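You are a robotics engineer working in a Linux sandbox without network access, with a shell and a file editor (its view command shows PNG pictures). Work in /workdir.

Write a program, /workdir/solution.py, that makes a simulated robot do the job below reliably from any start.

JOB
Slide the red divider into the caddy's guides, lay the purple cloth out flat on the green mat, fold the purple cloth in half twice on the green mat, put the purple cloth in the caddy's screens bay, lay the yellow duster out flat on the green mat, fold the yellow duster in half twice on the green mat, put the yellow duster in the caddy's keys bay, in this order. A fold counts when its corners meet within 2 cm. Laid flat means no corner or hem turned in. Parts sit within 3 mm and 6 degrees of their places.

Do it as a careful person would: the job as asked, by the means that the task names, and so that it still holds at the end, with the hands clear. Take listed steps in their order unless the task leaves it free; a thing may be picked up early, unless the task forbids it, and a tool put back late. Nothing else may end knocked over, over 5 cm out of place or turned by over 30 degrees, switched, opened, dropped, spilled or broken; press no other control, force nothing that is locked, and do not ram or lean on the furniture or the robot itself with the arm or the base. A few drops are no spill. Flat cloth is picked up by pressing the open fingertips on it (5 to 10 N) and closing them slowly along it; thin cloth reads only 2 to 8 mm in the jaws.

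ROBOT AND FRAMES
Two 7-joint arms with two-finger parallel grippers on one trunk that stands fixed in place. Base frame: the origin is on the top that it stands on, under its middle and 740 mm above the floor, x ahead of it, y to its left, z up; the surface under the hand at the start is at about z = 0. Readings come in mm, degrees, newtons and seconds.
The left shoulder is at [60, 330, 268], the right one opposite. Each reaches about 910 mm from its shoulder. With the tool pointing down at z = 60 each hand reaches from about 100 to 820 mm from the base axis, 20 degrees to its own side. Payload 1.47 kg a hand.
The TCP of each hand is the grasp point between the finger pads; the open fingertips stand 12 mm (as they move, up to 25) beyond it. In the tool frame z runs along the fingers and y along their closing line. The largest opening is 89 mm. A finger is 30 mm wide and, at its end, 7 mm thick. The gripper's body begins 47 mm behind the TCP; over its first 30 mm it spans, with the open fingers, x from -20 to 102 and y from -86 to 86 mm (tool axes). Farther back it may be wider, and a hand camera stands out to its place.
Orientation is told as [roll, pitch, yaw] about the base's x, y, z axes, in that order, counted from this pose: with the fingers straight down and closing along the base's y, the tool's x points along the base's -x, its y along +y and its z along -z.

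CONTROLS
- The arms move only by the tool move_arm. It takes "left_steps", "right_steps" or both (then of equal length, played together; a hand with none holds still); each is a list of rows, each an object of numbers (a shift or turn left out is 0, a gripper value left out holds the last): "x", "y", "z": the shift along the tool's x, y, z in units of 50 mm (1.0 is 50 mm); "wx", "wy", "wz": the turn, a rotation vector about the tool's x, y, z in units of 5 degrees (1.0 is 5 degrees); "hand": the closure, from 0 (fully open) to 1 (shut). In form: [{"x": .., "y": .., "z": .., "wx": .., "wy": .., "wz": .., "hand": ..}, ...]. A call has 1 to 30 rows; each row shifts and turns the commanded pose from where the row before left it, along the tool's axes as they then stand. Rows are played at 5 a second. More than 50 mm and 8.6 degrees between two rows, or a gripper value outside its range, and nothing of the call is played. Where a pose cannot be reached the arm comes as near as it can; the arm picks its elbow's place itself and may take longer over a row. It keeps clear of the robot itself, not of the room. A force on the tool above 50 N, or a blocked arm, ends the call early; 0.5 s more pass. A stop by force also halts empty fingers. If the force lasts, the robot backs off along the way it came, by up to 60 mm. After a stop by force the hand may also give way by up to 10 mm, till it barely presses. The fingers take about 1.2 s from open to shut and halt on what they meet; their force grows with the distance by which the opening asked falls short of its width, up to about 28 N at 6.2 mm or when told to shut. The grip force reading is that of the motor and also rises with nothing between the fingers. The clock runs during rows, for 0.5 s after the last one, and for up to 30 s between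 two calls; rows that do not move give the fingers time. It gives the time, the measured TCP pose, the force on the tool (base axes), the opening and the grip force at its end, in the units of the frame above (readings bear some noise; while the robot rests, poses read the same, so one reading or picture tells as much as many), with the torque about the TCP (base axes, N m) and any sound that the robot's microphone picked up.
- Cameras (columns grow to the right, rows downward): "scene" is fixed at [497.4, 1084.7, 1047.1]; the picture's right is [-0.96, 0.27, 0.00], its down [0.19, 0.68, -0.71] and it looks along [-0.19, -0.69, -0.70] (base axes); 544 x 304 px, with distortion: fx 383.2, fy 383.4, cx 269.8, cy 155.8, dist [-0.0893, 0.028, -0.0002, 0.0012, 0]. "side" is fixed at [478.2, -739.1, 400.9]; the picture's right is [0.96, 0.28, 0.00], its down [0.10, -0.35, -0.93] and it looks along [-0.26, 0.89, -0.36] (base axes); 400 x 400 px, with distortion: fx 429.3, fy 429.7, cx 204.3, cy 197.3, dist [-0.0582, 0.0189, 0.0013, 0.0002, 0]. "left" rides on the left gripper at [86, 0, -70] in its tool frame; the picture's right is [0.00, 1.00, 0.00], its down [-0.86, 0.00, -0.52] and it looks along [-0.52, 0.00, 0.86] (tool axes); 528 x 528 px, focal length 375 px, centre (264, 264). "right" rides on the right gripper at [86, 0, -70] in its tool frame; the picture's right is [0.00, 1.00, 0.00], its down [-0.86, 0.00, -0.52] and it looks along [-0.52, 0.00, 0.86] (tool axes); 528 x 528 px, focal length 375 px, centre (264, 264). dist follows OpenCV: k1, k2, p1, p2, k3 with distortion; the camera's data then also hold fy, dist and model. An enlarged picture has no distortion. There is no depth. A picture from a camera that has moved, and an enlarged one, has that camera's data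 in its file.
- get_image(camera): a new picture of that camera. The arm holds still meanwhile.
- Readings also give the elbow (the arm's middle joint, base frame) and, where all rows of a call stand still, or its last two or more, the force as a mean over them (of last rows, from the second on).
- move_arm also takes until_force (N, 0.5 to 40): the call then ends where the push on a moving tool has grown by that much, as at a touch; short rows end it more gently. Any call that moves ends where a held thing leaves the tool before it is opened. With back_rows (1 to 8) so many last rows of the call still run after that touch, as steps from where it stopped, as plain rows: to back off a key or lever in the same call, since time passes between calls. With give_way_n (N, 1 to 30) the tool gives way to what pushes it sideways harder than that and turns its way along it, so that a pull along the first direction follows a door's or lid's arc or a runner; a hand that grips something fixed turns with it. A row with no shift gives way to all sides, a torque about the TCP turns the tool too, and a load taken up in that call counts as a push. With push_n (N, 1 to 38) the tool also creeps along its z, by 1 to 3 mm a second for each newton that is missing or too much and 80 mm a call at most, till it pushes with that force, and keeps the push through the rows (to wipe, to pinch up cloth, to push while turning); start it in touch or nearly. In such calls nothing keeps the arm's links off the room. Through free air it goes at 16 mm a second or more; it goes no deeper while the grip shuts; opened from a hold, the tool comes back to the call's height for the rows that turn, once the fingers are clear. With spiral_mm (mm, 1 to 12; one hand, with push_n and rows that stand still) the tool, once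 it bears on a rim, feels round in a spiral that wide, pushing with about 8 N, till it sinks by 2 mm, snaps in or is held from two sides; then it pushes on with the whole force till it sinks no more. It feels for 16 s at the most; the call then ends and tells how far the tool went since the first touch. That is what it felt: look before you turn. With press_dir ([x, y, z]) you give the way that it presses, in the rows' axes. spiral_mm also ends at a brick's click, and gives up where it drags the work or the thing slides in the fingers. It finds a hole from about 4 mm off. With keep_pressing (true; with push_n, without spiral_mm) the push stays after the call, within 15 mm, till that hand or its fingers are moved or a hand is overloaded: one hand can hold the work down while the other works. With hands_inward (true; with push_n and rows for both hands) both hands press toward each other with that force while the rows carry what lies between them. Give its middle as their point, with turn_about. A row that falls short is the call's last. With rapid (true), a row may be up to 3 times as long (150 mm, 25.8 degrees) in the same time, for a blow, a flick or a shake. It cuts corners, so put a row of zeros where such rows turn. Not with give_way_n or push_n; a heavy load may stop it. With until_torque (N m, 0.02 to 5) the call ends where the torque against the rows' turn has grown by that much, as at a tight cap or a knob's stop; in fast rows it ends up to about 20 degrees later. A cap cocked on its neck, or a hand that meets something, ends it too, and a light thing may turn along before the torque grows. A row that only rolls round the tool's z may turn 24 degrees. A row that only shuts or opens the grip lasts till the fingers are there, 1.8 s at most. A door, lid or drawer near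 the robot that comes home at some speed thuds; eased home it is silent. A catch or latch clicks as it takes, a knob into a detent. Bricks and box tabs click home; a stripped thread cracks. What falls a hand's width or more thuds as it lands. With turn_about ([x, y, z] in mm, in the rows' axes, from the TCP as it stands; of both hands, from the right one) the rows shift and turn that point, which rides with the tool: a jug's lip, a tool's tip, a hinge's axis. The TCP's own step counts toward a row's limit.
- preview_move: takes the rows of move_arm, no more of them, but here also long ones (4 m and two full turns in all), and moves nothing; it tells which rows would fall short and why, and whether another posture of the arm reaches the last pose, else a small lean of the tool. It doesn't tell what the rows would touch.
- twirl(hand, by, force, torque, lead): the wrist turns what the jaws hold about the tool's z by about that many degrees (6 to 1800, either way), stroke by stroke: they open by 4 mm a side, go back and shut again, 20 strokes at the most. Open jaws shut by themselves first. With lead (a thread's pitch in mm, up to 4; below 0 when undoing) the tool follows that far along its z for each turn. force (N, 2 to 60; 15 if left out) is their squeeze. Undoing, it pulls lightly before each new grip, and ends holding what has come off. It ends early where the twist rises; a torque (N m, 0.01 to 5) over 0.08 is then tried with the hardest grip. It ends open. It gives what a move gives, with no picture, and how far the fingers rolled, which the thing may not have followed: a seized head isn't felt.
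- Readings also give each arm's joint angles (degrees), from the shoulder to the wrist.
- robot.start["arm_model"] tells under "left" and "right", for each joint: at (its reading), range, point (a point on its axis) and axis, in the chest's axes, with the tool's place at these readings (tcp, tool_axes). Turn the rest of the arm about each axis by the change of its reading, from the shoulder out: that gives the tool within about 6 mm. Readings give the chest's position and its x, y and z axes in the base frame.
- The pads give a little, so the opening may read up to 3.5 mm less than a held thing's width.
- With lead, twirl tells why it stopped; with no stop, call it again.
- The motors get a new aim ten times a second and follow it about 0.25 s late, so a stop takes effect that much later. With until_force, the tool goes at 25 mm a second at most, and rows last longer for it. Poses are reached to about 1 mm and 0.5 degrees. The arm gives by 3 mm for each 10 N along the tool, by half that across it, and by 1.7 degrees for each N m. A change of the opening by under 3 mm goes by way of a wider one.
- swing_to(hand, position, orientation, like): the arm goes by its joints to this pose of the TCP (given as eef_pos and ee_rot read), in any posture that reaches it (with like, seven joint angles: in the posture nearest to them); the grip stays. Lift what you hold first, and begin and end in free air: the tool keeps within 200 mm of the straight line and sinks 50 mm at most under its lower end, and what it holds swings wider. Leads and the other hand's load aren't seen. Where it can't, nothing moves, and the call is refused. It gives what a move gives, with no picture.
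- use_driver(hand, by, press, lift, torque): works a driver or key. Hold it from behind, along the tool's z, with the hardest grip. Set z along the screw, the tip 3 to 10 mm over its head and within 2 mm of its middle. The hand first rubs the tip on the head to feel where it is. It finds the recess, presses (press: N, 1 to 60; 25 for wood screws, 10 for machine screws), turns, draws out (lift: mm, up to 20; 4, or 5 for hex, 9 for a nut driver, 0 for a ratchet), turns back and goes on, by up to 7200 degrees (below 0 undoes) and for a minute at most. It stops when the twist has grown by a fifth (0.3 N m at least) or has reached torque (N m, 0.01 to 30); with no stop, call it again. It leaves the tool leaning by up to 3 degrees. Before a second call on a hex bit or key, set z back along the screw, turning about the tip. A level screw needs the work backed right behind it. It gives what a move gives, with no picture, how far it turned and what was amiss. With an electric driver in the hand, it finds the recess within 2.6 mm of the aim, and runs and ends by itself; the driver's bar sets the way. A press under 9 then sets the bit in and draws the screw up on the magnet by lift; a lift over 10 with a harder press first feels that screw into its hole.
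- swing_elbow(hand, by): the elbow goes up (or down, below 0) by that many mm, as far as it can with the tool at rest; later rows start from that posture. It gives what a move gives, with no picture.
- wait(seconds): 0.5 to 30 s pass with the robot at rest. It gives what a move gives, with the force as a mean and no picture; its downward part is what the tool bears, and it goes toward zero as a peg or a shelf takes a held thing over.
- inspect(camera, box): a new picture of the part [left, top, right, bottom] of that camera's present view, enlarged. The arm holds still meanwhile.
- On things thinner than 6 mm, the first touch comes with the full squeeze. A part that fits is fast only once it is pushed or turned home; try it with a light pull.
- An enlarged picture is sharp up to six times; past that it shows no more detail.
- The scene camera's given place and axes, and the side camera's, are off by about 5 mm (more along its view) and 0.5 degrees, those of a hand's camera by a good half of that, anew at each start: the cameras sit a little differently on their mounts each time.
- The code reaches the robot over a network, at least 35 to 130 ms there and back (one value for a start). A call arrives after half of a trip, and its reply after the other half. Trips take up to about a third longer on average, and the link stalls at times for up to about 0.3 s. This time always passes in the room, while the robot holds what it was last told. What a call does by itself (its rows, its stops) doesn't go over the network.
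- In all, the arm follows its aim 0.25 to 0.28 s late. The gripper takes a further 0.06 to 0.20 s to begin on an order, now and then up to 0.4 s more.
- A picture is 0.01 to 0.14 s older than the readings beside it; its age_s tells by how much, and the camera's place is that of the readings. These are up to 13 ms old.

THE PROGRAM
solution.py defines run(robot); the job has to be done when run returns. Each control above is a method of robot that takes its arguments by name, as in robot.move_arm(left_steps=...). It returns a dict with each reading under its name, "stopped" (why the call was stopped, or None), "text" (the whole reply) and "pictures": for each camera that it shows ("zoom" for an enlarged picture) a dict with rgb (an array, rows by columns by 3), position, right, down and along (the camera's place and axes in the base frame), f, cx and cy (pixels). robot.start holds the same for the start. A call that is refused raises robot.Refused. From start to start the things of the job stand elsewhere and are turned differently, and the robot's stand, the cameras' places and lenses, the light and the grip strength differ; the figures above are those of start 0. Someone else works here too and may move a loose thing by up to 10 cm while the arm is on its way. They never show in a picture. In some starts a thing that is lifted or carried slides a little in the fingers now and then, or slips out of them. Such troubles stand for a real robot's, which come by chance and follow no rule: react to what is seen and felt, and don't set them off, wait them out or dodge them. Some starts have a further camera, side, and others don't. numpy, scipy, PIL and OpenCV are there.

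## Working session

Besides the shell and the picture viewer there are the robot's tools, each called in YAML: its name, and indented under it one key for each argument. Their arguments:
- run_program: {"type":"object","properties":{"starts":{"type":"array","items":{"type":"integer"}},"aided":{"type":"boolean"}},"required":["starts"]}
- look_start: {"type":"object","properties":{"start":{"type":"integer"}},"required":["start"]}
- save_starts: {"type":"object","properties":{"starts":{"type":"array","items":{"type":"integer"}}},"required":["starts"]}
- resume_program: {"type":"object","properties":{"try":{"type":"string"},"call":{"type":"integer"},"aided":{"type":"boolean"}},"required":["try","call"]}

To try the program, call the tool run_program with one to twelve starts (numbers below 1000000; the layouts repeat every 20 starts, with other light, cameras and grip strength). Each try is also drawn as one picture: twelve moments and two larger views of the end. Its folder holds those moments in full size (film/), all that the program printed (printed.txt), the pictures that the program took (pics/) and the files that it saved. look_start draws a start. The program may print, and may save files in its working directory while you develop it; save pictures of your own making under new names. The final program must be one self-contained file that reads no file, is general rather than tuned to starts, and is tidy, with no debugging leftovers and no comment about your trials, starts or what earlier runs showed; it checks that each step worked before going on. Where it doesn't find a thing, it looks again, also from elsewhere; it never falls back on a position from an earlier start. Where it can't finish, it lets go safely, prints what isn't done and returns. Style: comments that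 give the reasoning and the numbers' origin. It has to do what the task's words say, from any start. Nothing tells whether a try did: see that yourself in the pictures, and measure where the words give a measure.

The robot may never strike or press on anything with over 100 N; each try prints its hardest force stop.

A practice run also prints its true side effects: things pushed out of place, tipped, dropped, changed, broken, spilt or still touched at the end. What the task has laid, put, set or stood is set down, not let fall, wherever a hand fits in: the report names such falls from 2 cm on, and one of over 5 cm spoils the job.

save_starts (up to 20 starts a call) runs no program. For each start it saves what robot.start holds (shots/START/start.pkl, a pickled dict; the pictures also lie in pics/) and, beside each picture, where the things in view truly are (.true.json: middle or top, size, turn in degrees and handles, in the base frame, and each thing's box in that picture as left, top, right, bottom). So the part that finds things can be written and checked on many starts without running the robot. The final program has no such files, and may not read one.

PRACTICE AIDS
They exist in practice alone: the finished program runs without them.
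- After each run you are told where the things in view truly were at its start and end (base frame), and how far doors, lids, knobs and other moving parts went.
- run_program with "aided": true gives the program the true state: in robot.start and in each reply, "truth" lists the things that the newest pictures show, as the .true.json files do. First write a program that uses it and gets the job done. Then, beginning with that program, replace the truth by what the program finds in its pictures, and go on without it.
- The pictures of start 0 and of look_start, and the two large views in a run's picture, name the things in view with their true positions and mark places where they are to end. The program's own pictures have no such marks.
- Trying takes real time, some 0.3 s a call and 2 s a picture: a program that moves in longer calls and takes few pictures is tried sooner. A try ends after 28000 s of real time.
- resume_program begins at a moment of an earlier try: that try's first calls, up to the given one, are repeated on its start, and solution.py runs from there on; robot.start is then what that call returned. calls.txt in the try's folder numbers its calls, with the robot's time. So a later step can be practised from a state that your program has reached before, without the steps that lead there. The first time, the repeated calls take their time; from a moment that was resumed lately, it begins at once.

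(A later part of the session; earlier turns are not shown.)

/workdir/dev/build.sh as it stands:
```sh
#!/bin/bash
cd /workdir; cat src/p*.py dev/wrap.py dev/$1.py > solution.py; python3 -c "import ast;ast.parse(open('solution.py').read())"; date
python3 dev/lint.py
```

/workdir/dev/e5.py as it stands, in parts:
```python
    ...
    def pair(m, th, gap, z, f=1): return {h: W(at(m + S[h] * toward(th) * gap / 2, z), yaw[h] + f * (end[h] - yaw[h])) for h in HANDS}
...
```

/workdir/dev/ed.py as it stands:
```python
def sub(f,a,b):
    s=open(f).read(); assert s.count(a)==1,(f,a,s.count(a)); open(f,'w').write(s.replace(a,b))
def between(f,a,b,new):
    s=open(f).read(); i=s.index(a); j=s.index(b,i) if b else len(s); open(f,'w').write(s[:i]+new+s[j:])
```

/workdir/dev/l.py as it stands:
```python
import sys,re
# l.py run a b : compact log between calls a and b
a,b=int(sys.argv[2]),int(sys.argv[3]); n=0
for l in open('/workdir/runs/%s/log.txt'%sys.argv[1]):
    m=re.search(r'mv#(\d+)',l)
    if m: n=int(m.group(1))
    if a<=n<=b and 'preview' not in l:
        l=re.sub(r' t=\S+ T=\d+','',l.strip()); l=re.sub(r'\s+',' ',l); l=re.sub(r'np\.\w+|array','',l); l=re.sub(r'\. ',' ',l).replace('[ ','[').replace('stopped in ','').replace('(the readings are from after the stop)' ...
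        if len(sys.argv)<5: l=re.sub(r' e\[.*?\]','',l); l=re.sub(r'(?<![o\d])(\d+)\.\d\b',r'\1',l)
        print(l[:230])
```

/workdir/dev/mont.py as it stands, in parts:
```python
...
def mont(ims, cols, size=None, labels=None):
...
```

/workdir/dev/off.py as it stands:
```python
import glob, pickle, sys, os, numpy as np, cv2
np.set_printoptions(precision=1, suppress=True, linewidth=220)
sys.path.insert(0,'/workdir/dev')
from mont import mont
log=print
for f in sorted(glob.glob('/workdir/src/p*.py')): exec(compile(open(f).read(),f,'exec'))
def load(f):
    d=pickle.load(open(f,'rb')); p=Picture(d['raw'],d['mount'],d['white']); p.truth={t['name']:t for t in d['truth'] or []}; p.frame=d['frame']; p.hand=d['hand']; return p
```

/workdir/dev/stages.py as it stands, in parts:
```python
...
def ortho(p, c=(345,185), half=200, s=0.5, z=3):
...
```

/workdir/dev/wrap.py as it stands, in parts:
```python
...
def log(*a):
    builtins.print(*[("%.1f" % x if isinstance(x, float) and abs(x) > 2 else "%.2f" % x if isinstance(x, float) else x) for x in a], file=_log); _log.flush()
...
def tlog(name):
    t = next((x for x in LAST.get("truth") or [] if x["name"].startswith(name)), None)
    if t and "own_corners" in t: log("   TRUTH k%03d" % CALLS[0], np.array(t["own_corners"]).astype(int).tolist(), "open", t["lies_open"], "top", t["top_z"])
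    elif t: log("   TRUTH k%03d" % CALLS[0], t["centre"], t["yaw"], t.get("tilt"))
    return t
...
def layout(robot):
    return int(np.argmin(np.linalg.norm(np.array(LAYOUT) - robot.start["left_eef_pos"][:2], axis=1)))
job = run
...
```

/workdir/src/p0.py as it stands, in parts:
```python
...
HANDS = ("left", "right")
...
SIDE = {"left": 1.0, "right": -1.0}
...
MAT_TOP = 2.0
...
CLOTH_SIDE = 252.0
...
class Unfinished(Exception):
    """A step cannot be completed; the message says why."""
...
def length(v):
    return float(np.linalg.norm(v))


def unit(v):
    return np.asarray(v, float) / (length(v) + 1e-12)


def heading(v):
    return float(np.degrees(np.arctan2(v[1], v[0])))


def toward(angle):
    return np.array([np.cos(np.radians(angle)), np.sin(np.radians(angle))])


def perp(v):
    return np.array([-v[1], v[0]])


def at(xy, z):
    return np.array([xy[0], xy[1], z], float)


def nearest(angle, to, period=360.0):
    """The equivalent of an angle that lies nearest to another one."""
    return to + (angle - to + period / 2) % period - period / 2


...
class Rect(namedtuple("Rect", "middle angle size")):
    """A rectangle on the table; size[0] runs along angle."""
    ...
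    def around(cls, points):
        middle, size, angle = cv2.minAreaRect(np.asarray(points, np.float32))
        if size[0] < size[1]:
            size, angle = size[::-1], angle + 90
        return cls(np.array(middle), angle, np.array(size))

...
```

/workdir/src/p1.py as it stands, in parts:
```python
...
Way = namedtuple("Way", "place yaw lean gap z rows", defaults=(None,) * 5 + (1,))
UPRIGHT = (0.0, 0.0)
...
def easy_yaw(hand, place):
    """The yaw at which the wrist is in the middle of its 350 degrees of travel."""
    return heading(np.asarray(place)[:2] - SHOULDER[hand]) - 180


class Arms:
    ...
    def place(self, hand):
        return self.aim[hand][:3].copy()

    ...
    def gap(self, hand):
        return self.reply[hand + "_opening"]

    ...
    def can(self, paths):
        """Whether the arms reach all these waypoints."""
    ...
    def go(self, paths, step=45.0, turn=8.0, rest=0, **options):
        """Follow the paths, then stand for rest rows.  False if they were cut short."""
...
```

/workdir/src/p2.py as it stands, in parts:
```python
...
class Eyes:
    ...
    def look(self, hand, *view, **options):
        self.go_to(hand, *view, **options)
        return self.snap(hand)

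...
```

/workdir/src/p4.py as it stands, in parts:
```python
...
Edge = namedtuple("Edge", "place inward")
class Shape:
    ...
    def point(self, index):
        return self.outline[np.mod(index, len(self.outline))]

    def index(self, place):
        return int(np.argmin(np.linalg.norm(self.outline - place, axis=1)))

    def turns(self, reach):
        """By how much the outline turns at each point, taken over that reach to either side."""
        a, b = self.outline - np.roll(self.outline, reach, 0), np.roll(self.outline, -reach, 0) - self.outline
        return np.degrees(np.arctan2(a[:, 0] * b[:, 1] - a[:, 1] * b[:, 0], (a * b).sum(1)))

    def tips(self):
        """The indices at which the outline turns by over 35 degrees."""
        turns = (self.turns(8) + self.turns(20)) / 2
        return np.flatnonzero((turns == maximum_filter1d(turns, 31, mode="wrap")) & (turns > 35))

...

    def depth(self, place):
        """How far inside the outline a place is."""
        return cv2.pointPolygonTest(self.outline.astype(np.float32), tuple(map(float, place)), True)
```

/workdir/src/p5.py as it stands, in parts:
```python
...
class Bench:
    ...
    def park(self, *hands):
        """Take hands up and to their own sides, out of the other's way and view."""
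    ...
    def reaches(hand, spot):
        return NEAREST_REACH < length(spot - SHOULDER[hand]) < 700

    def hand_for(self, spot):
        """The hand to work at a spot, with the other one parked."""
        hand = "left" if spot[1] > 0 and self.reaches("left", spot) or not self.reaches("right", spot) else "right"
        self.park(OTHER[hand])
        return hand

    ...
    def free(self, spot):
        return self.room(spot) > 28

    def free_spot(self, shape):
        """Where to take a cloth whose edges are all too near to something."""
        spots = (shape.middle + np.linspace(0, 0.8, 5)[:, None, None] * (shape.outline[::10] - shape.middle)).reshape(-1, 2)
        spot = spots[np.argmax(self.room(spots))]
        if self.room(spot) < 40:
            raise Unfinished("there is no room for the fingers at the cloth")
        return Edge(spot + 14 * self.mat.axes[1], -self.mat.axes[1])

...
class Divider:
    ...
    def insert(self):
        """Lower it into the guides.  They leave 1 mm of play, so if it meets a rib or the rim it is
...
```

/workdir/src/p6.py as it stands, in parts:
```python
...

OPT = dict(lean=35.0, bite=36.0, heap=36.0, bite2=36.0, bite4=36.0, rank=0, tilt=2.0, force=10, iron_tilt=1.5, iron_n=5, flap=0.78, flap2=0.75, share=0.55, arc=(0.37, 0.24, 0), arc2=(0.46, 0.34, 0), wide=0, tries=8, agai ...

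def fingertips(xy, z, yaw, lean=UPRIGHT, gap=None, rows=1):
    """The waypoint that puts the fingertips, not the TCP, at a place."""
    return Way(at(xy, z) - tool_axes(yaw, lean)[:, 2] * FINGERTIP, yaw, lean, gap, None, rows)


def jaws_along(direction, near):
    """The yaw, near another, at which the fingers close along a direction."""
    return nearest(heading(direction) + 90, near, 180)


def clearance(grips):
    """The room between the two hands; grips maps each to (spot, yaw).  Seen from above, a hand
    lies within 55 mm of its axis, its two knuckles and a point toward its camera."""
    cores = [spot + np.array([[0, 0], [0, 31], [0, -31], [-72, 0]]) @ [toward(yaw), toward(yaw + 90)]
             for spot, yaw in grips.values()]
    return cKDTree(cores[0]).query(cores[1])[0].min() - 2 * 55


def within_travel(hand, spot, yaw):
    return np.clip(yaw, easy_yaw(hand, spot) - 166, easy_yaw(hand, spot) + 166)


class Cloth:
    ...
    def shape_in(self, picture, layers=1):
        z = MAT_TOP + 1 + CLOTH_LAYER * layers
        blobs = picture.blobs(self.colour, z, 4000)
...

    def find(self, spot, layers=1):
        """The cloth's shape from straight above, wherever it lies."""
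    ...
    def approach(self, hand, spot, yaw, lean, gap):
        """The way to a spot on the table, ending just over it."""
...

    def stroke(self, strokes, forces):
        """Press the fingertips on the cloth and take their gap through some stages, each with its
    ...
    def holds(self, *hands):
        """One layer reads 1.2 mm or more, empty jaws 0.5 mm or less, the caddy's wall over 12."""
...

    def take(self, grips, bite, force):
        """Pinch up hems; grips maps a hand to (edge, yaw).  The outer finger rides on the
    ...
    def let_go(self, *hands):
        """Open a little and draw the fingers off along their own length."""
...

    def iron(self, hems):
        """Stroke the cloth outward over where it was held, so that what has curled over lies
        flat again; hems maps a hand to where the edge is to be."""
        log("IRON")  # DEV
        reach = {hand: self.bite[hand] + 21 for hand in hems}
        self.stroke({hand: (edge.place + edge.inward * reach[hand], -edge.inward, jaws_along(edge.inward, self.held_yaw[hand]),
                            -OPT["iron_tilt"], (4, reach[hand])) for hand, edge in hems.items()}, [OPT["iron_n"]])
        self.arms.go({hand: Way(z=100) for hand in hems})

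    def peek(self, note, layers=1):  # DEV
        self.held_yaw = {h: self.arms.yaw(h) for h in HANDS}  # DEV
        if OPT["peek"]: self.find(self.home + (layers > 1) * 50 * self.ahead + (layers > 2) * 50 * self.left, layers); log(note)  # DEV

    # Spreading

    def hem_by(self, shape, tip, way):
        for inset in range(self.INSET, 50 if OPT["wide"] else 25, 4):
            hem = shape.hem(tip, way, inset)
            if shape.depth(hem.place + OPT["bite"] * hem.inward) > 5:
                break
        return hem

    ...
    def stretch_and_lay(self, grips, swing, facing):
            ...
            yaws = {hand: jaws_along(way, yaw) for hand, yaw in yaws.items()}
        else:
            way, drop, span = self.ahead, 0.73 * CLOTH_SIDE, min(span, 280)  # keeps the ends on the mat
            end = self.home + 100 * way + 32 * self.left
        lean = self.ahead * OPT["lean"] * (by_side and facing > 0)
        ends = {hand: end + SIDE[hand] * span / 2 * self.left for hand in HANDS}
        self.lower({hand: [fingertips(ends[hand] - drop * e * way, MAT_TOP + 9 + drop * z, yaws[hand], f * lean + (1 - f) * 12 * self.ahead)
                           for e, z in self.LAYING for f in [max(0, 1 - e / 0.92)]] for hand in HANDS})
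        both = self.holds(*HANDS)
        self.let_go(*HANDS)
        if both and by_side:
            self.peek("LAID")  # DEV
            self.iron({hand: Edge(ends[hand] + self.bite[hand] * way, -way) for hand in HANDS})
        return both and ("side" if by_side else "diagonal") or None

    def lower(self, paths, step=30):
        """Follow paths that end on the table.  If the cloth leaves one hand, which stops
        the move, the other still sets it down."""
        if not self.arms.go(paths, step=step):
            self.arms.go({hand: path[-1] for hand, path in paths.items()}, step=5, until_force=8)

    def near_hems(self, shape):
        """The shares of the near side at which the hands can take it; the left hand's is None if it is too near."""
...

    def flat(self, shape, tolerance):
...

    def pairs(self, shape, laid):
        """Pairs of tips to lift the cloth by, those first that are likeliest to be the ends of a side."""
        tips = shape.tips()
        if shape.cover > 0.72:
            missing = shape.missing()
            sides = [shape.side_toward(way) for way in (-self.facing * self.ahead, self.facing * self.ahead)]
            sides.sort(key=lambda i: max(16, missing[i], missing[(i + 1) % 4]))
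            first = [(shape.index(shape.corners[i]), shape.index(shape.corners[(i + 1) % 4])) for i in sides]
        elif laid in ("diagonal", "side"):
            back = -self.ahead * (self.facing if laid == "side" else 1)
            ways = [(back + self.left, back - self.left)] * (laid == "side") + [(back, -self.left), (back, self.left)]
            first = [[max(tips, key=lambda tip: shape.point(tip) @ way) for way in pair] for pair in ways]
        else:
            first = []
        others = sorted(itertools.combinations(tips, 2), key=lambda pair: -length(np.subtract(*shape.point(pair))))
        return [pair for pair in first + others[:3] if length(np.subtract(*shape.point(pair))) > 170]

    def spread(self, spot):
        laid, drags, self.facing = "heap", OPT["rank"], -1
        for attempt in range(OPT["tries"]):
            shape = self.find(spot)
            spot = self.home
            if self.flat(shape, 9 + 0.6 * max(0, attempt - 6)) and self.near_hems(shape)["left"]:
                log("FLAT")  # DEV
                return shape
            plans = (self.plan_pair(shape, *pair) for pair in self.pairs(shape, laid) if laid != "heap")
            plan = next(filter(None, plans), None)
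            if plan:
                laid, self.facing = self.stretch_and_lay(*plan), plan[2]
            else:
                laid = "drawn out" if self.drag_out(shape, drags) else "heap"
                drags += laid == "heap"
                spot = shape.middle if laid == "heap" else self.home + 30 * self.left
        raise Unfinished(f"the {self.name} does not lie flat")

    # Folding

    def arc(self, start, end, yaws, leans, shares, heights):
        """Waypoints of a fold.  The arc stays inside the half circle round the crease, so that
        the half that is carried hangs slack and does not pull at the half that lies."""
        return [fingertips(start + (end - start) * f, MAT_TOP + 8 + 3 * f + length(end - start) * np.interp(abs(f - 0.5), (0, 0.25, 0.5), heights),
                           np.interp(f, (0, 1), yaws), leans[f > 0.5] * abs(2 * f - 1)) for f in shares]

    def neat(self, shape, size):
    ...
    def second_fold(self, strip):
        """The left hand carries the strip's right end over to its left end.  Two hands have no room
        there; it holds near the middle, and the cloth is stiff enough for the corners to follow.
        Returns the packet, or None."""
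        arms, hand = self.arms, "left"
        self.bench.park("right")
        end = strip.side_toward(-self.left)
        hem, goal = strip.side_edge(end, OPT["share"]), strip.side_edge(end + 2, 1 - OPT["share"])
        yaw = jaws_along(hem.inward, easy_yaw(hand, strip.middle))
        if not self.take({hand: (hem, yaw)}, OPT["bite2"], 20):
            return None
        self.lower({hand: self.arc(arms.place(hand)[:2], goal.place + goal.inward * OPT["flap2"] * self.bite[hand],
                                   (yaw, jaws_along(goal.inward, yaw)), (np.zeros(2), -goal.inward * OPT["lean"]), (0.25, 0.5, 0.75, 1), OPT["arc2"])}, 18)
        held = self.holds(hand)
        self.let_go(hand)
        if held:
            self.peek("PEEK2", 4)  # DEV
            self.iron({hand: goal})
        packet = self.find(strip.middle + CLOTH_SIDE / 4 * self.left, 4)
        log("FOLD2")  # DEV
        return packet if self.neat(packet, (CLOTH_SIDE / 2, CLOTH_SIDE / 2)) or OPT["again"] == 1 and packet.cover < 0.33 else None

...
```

View /workdir/tmp/m.png

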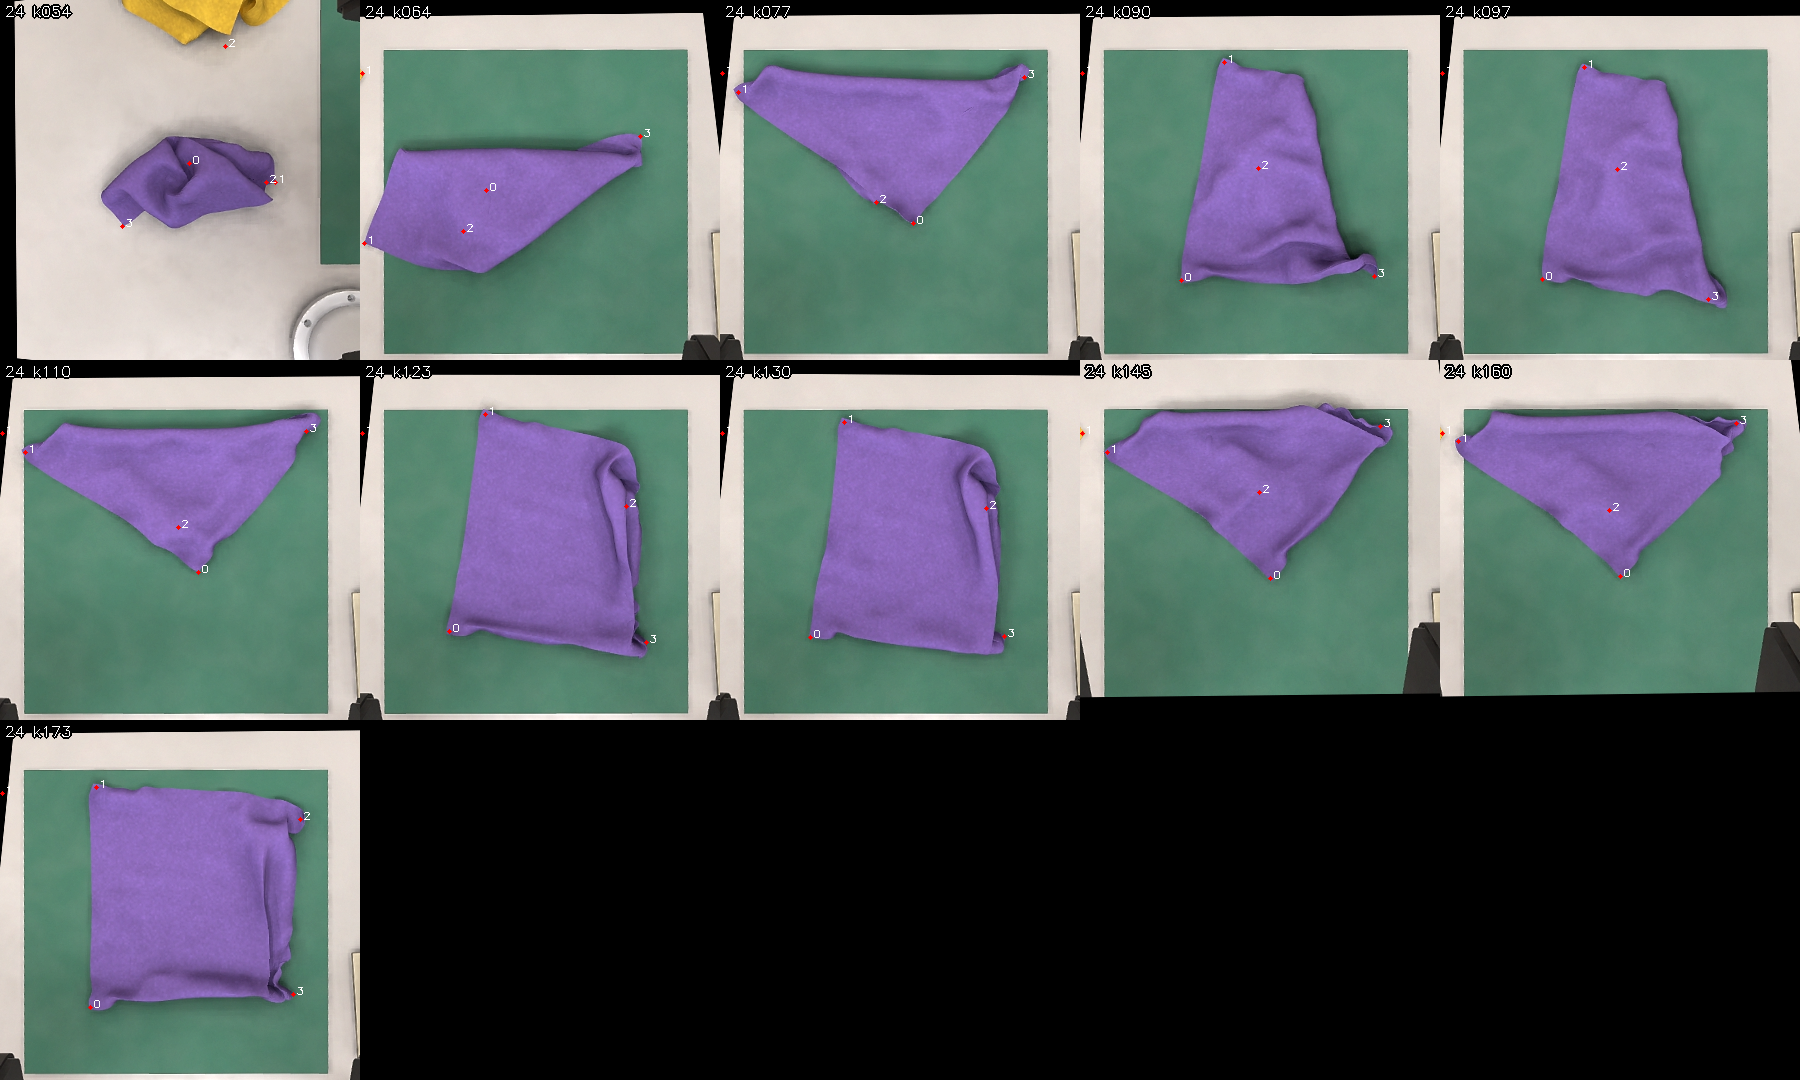

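```bash
cd /workdir && cat > tmp/z.py <<'E'
import sys; sys.path.insert(0,'/workdir/dev')
from stages import *
d='/workdir/runs/'+sys.argv[1]; ims=[];L=[]
for a in sys.argv[4:]:
    k,x,y=a.split(','); ims.append(ortho(load(d+'/k%03d.pkl'%int(k)),(float(x),float(y)),float(sys.argv[2]),float(sys.argv[3]))); L.append(k)
cv2.imwrite('/workdir/tmp/m.png',mont(ims,4,None,L))
E
python3 tmp/z.py 031_start24 70 3 77,430,80 90,270,90 97,260,90 110,430,80 110,350,160 130,260,100 160,440,80 173,270,90; python3 dev/l.py 031_start24 64 98 | cut -c1-220
```

```text
mv#66 25 l [291 359 42 -21 0 1] F[-1 1 -0] o43.7 r [382 96 43 -258 1 0] F[-0 0 -0] o44.1
mv#67 3 l [292 360 32 -21 0 1] F[0 0 0] o43.7 r [381 98 32 -258 1 0] F[-0 0 0] o44.1
mv#68 12 l [289 348 27 -21 0 1] F[-2 5 10] o18.2 r [370 96 28 -258 1 -0 ] F[0 -0 10] o17.6 {'push_n': 10}
mv#69 5 l [285 339 27 -21 0 2 ] F[0 1 5] o2.1 r [363 95 28 -258 1 -0] F[3 1 6] o7.6 {'push_n': 6}
mv#70 3 l [282 335 37 -21 0 2 ] F[0 0 -0] o2.1 r [354 93 36 -258 1 0] F[-0 0 0] o2.7
TAKE 36 {'left': 2, 'right': 2}
mv#71 12 l [344 294 320 -38 0 -0] F[0 0 0] o2.1 r [344 50 320 -275 -0 -0] F[-0 0 -0] o2.7
mv#72 13 l [345 326 320 -38 0 -0] F[-0 -1 0] o2.1 r [344 20 319 -275 -0 -0] F[0 1 -0] o2.7 {'until_force': 2} STOP row 13 (right hand): the force on the tool changed by as much as was asked; the commanded pose now lies o
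SPAN 300 2 2
mv#73 17 l [445 345 35 -38 -0 0] F[0 0 -0] o2.1 r [444 63 36 -274 0 0] F[-1 -0 1] o2.4
mv#74 5 l [444 345 109 -38 -0 0] F[0 0 -0] o14.1 r [445 64 110 -274 0 0] F[-0 -0 0] o14.4
mv#75 18 r [349 -140 260 -146 0 0] F[-0 -0 0] o14.4
mv#76 20 l [286 174 335 -180 -19 0] F[-0 -0 0] o88.5
TRUTH k077 [[297, 170, 18], [442, 365, 17], [320, 211, 3], [459, 47, 3]] open 0.47 top 28
SHAPE k077 cover 0.47 corners [[441, 372], [284, 173], [462, 33], [619, 232]] sides [253 226 253 226] missing [4 13 8 158] crooked [10 5 140 135 ]
PLAN 31 {'left': ([314, 154], 48, -42), 'right': ([434, 59], 65, -205)} 51 -1
mv#79 23 l [323 164 43 -42 -1 -1] F[0 0 -0] o44.4 r [438 68 42 -204 -0 -1] F[0 -0 -0] o43.6
mv#80 3 l [323 163 32 -42 -1 -1] F[-0 -0 0] o44.4 r [439 71 31 -204 -0 -1] F[-0 0 1] o43.6
mv#81 12 l [333 173 27 -42 -1 -1] F[-3 -0 8] o17.8 r [446 84 27 -204 -1 -1] F[-2 -1 9] o18.3 {'push_n': 10}
mv#82 5 l [339 178 28 -42 -1 -1] F[-2 -0 4 ] o2.1 r [449 91 27 -204 -0 -1] F[-1 -2 7] o3.6 {'push_n': 6}
mv#83 3 l [342 183 38 -42 -1 -1] F[-0 0 -0] o2.1 r [450 97 37 -204 -0 -1] F[0 -0 -0] o3.5
TAKE 36 {'left': 2, 'right': 3}
mv#84 13 l [343 239 320 -93 -0 0 ] F[0 -0 0 ] o2.1 r [345 110 319 -255 -0 0] F[0 -0 -0] o3.5
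mv#85 30 l [344 252 320 -93 -0 0 ] F[0 0 -1] o2.1 r [345 97 319 -255 -0 0] F[0 0 0] o3.5 {'until_force': 2} STOP row 6 (right hand): the force on the tool changed by as much as was asked; the commanded pose now lies on t
SPAN 150 2 3
mv#86 20 l [254 247 35 -90 -0 -0] F[-0 0 0] o2.1 r [254 98 36 -270 0 0] F[-0 -0 0] o3.5
mv#87 5 l [254 248 109 -90 0 0] F[-0 -0 -0] o14.3 r [254 98 110 -270 0 0] F[0 0 0] o15.4
mv#88 17 r [349 -139 259 -146 0 -0] F[0 -0 -0] o15.4
mv#89 14 l [285 173 335 -180 -18 -0] F[0 0 0 ] o88.7
TRUTH k090 [[233, 272, 14], [476, 225, 16], [358, 187, 10], [238, 58, 15]] open 0.53 top 37
SHAPE k090 cover 0.54 corners [[228, 55], [477, 51], [480, 269], [231, 273]] sides [249 218 249 218 ] missing [9 87 39 1 ] crooked [76 61 33 13]
LAID
IRON
mv#91 21 l [273 247 43 -90 1 0] F[-0 -0 0] o3.5 r [274 98 41 -270 1 0] F[-0 0 -0] o4.0
mv#92 3 l [273 247 31 -90 1 0] F[-0 0 0] o3.5 r [274 98 31 -270 1 -0 ] F[1 0 0] o4.0
mv#93 19 l [248 247 25 -90 1 0] F[1 0 1] o57.3 r [249 99 26 -270 1 -0] F[0 0 4] o57.7 {'push_n': 5}
mv#94 2 l [247 247 97 -90 1 0] F[0 -0 1] o56.8 r [248 98 97 -270 1 -0] F[-0 0 0] o57.1
mv#95 17 r [350 -139 258 -146 0 0] F[0 -0 1] o57.1
mv#96 14 l [286 172 334 -180 -18 0] F[0 -0 0] o88.9
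TRUTH k097 [[235, 271, 6], [470, 225, 16], [357, 188, 9], [212, 87, 3]] open 0.54 top 28
SHAPE k097 cover 0.55 corners [[202, 67], [443, 30], [475, 237], [234, 275]] sides [244 209 244 209] missing [2 95 9 4] crooked [85 72 5 10]
PLAN 44 {'left': ([467, 204], 163, -107), 'right': ([246, 84], 120, -150)} -64 1
```

View /workdir/tmp/m.png

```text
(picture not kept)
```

```bash
cd /workdir && python3 dev/l.py 031_start24 55 64 | cut -c1-120 && python3 - <<'E'
exec(open('dev/ed.py').read())
f='src/p4.py'
between(f,'    def depth(',None,'''    def bulge(self, first, count):
        """How far a stretch of the outline strays from its chord."""
        points = self.point(first + np.sign(count) * np.arange(abs(count) + 1)) - self.point(first)
        return np.abs(points @ unit(perp(points[-1]))).max()

    def straight(self, tip, way):
        """How far the outline runs straight from a tip."""
        return next((count for count in range(20, 140, 4) if self.bulge(tip, way * count) > 7), 140) - 8

    def bare_sides(self):
        """The stretches (flaw, first tip, last tip) that look like a whole side between square corners."""
        found = []
        for first, last in itertools.permutations(self.tips(), 2):
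            chord, count = self.point(last) - self.point(first), (last - first) % len(self.outline)
            if abs(length(chord) - CLOTH_SIDE + 8) < 28 and count < 1.15 * CLOTH_SIDE:
                skew = max(abs((self.point(tip + way * reach) - self.point(tip)) @ unit(chord))
                           for tip, way in ((first, -1), (last, 1)) for reach in (20, 45))
                found.append((self.bulge(first, count) + skew + abs(length(chord) - CLOTH_SIDE + 4) / 2, first, last))
        log("BARE", [(round(f), self.point(a).round().tolist(), self.point(b).round().tolist()) for f, a, b in found])  # DEV
        return [side for side in found if side[0] < 42]

''')
f='src/p6.py'
between(f,'    def hem_by(','    def lower(','''    def lay(self, ends, yaws, way, drop, lean=0.0):
        """Lay hanging cloth down along a direction, so that the fingertips come to these ends."""
        self.lower({hand: [fingertips(spot, MAT_TOP + 9 + drop * z, within_travel(hand, spot, yaws[hand]),
                                      self.ahead * np.interp(e, (0, 0.92), (lean, 12)))
                           for e, z in self.LAYING for spot in [end - drop * e * way]] for hand, end in ends.items()})
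        return self.holds(*ends)

    def stretch(self, over, across, yaws):
        """Lift the cloth with both hands over a spot and pull it taut along a direction.  Returns their distance."""
        arms = self.arms
        places = [arms.place(hand)[:2] for hand in HANDS]
        middle, slack = np.mean(places, 0), length(places[0] - places[1]) - 8
        swing = nearest(heading(places[0] - places[1]) - heading(across), 0)
        arms.go({hand: [Way(at(middle + (over - middle) * f + SIDE[hand] * slack / 2 * toward(heading(across) + swing * (1 - f)),
                               100 + 220 * min(1, 1.5 * f)), np.interp(f, (0, 1), (arms.yaw(hand), yaws[hand])), UPRIGHT)
                        for f in np.linspace(0, 1, 5)] for hand in HANDS}, step=40, rest=1)
        if self.holds(*HANDS):
            arms.go({hand: Way(over + SIDE[hand] * 150 * across) for hand in HANDS}, step=3, until_force=2)
        log("SPAN", length(arms.place("left") - arms.place("right")) - 5, arms.gap("left"), arms.gap("right"))  # DEV
        return min(length(arms.place("left") - arms.place("right")) - 5, slack + 60)

    def draw_out(self, hand, yaw):
        """Let the cloth hang free from one hand and draw it along the mat's diagonal,
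        to the near left.  What trails last is then one of its own corners."""
        way = unit(self.left - self.ahead)
        end = self.home + 125 * way
        start = end - 380 * way
        self.arms.go({hand: [Way(z=100), Way(at((self.arms.place(hand)[:2] + self.home) / 2, 380)),
                             Way(at(start, 420), within_travel(hand, start, yaw), UPRIGHT)]}, step=40, rest=2)
        return self.holds(hand) and self.lay({hand: end}, {hand: yaw}, 1.1 * way, 310)

    def hem_yaw(self, hand, hem, way):
        """The yaw for a hem that runs that way from its tip, with the camera over the tip."""
        return within_travel(hand, hem.place, nearest(heading(hem.inward) - 90 * way, easy_yaw(hand, hem.place)))

    def trailing_hem(self, choosy):
        """A grip of the right hand on a hem of the drawn-out cloth, well short of the trailing corner."""
        picture = self.eyes.look("right", at(self.home + 100 * unit(self.ahead - self.left), 400))
        shape = self.shape_in(picture)
        if shape is None or not len(shape.tips()):
            return None
        tip = max(shape.tips(), key=lambda tip: length(shape.point(tip) - self.arms.place("left")[:2]))
        way = max((-1, 1), key=lambda way: min(shape.straight(tip, way), 88))
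        hem = shape.hem(tip, way, np.clip(shape.straight(tip, way) - 28, 66, 96))
        yaw = self.hem_yaw("right", hem, way)
        room = clearance({"left": (self.arms.place("left")[:2], self.arms.yaw("left")), "right": (hem.place + 45 * hem.inward, yaw)})
        tlog(self.colour); log("SHAPE k%03d" % CALLS[0], "corners", shape.corners.round().tolist(), "KITE", shape.turns(20)[tip], shape.straight(tip, -1), shape.straight(tip, 1), room, hem)  # DEV
        clean = 55 < shape.turns(20)[tip] < 110 and shape.straight(tip, way) > 75
        return (hem, yaw) if room > 15 and self.bench.free(hem.place) and (clean or not choosy) else None

    def unfurl(self, shape, skip):
        """Lay a whole side of the cloth bare.  Held by one corner and by the hem short of the opposite
        one, it hangs in two unequal flaps, and the larger has a side and both its corners free.
        Only single layers are pinched, since pinched bunches keep their creases."""
        hand = self.bench.hand_for(shape.middle)
        grips = []
        for tip in sorted(shape.tips(), key=shape.cornerlike, reverse=True):
            way = max((1, -1), key=lambda way: shape.straight(tip, way))
            hem = shape.hem(tip, way, np.clip(shape.straight(tip, way) - 32, OPT["inset0"], self.INSET))
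            if self.bench.free(hem.place) and self.bench.reaches(hand, hem.place):
                grips.append((hem, way, np.clip(shape.straight(tip, -way), OPT["heap"], OPT["bite"])))
        hem, way, bite = grips[skip % len(grips)] if grips else (self.bench.free_spot(shape), 1, OPT["bite"])
        log("DRAG", hem, way, bite)  # DEV
        yaws = {"left": heading(-self.left) + 25 * (1 - way), "right": heading(self.ahead) - 180}
        if self.take({hand: (hem, self.hem_yaw(hand, hem, way))}, bite, OPT["force"]):
            for twist in (0, -45, -90):
                if not self.draw_out(hand, yaws[hand] + twist) or hand == "right":
                    break
                self.arms.go({hand: Way(yaw=yaws[hand])})
                grip = self.trailing_hem(choosy=twist > -90)
                if grip and self.take({"right": grip}, OPT["bite"], OPT["force"]):
                    # Along this line the bare side comes to lie by the mat's far edge.
                    across = toward(heading(self.left) + 30)
                    over = self.home - 36 * self.ahead
                    span = self.stretch(over - 60 * perp(across), across, yaws)
                    self.lay({h: over + SIDE[h] * span / 2 * across for h in HANDS}, yaws, perp(across), 195)
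                    break
                self.bench.park("right")
        self.let_go(*HANDS)

    def plan_side(self, shape):
        """Grips of both hands at the ends of a bare side, and whether it will face ahead (1) or back (-1)."""
        plans = []
        for (flaw, first, last), facing, inward in itertools.product(shape.bare_sides(), (1, -1), (None, *HANDS)):
            ends = [(shape.hem(first, 1, self.INSET - 2), 1), (shape.hem(last, -1, self.INSET - 2), -1)]
            normal = unit(perp(shape.point(last) - shape.point(first)))
            swing = nearest(heading(-facing * normal) - heading(self.ahead), 0)
            # The cameras are best turned away from each other, but the wrists' travel may forbid it.
            yaws = {hand: heading(self.ahead) - 180 + 90 * SIDE[hand] * (-1 if hand == inward else 1) for hand in HANDS}
            grips = {hand: (Edge(hem.place, normal), yaws[hand] + swing) for hand, (hem, _) in zip(HANDS, ends[::-facing])}
            if (abs(swing - 10) < 100 and clearance({hand: (hem.place, yaw) for hand, (hem, yaw) in grips.items()}) > 14
                    and all(yaw == within_travel(hand, hem.place, yaw) and self.bench.free(hem.place) for hand, (hem, yaw) in grips.items())):
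                plans.append((flaw + abs(swing) / 15 + 4 * bool(inward) - facing, grips, yaws, facing))
        for cost, grips, yaws, facing in sorted(plans, key=lambda plan: plan[0])[:5]:
            if self.arms.can({hand: self.approach(hand, hem.place + 14 * hem.inward, yaw, UPRIGHT, 44)
                              for hand, (hem, yaw) in grips.items()}):
                log("PLAN", cost, {h: (g[0].place.round().tolist(), round(g[1])) for h, g in grips.items()}, facing)  # DEV
                return grips, yaws, facing
        return None

    def lay_by_side(self, grips, yaws, facing):
        """Lift the cloth by a side, so that it hangs open, and lay it on the mat with that side going first."""
        way, ends = facing * self.ahead, None
        if self.take(grips, OPT["bite"], OPT["force"]):
            span = self.stretch(self.home, self.left, yaws)
            ends = {hand: self.home + (CLOTH_SIDE / 2 - self.bite[hand]) * way + SIDE[hand] * span / 2 * self.left for hand in HANDS}
        laid = ends and self.lay(ends, yaws, way, CLOTH_SIDE - OPT["bite"] + 8, OPT["lean0"] * (facing > 0))
        self.let_go(*HANDS)
        if laid:
            self.peek("LAID")  # DEV
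            self.iron({hand: (Edge(ends[hand] + self.bite[hand] * way, -way), yaws[hand]) for hand in HANDS})

    def smooth(self, shape):
        """Iron the hems wherever they stay short of the full square."""
        square = Rect.around(shape.outline)
        corners = square._replace(size=np.maximum(square.size - 4, CLOTH_SIDE - 4)).corners
        edges = [Edge(a + (b - a) * share, unit(perp(b - a))) for a, b in zip(corners, np.roll(corners, -1, 0))
                 for share in np.linspace(0.06, 0.94, 7)]
        lacks = [length(shape.point(shape.index(edge.place)) - edge.place) for edge in edges]
        log("LACKS", np.array(lacks).round())  # DEV
        for lack, edge in sorted(zip(lacks, edges), key=lambda pair: -pair[0])[:4]:
            if lack > 5:
                hand = self.bench.hand_for(edge.place + 20 * edge.inward)
                self.iron({hand: (edge, jaws_along(edge.inward, easy_yaw(hand, edge.place)))})

''')
between(f,'    def iron(','    # Spreading','''    def iron(self, grips, reach=57):
        """Stroke the cloth outward to where its edge is to be, so that what has curled over lies flat again."""
        log("IRON")  # DEV
        self.stroke({hand: (edge.place + edge.inward * reach, -edge.inward, yaw, -OPT["iron_tilt"], (4, reach))
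                     for hand, (edge, yaw) in grips.items()}, [OPT["iron_n"]])
        self.arms.go({hand: Way(z=100) for hand in grips})

    def peek(self, note, layers=1):  # DEV
        if OPT["peek"]: self.find(self.home + (layers > 1) * 50 * self.ahead + (layers > 2) * 50 * self.left, layers); log(note)  # DEV

''')
between(f,'    def pairs(','    # Folding','''    def spread(self, spot):
        """Lay the cloth out flat on the mat.  A measure that has not helped gives way to a more thorough one."""
        smoothed = laid = unfurled = 0
        for attempt in range(OPT["tries"]):
            shape = self.find(spot)
            spot = self.home
            if self.flat(shape, 9 + 0.6 * max(0, attempt - 6)) and self.near_hems(shape)["left"]:
                log("FLAT")  # DEV
                return shape
            if shape.cover > 0.9 and not smoothed:
                self.smooth(shape)
                smoothed += 1
                continue
            plan = shape.cover > 0.53 and laid < 3 and self.plan_side(shape)
            if plan:
                self.lay_by_side(*plan)
                smoothed, laid = 0, laid + 1
            else:
                self.unfurl(shape, unfurled // 2)
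                smoothed, laid, unfurled = 0, 0, unfurled + 1
        raise Unfinished(f"the {self.name} does not lie flat")

''')
sub(f,'''        both = self.holds(*HANDS)
        self.let_go(*HANDS)
        if both:
            self.peek("PEEK1", 2)  # DEV
            self.iron(goals)''','''        both = self.holds(*HANDS)
        self.let_go(*HANDS)
        if both:
            self.peek("PEEK1", 2)  # DEV
            self.iron({hand: (goals[hand], yaw) for hand, (_, yaw) in grips.items()})''')
sub(f,'self.iron({hand: goal})','self.iron({hand: (goal, yaw)})')
sub(f,'rank=0, ','inset0=12, lean0=35.0, '); sub(f,'wide=0, ',''); sub(f,'heap=36.0','heap=26.0'); sub(f,'tries=8','tries=7')
E
cat > dev/d5.py <<'E'
def dev_run(robot):
    job(robot)
E
dev/build.sh d5
```

```text
mv#55 12 l [217 587 43 -141 -1 1] F[0 0 0] o36.1
mv#56 3 l [217 587 33 -140 -1 1] F[-0 0 -0] o36.1
mv#57 11 l [225 580 26 -140 -1 1] F[-0 0 9] o14.3 {'push_n': 10}
mv#58 4 l [229 574 27 -140 -1 1] F[0 1 5] o8.0 {'push_n': 6}
mv#59 3 l [231 569 36 -140 -1 1] F[0 -0 -0] o7.5
TAKE 28 {'left': 7}
mv#60 21 l [249 432 419 -42 -0 0] F[0 0 -0] o8.3
mv#61 18 l [380 74 35 -52 0 0] F[0 0 -0] o8.3
mv#62 5 l [379 75 111 -52 -0 0] F[-0 -0 0] o20.4
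mv#63 19 l [286 204 335 -179 -19 0] F[-0 0 -0] o88.9
TRUTH k064 [[333, 245, 10], [275, 380, 5], [288, 270, 3], [393, 73, 3]] open 0.44 top 33
SHAPE k064 cover 0.45 corners [[234, 376], [254, 64], [397, 73], [377, 386]] sides [313 143 313 143] missing [36 98 3 39
PLAN -63 {'left': ([298, 372], -112, -22), 'right': ([394, 100], -168, -258)} 16 1
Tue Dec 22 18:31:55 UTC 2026
attr? from_matrix 463
attr? from_matrix 181
unused ['truth', 'layout', 'lies_at']
opt set()
```

```bash
cd /workdir && python3 - <<'E'
exec(open('dev/ed.py').read())
sub('src/p6.py','(lean, 12)))','(lean, 12 * max(0, way @ self.ahead))))')
E
cat > dev/d5.py <<'E'
def dev_run(robot):
    n = layout(robot)
    o = dict(heap=(26., 21.)[n % 2], share=(0.5, 0.6, 0.68)[n % 3])
    OPT.update(o); log("OPT", *o.values())
    job(robot)
E
sed -i 's/np.clip(shape.straight(tip, -way), OPT/np.clip(shape.straight(tip, -way) - 8, OPT/' src/p6.py; dev/build.sh d5
```

```text
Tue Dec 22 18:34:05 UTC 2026
attr? from_matrix 463
attr? from_matrix 181
unused ['truth', 'lies_at']
opt set()
```

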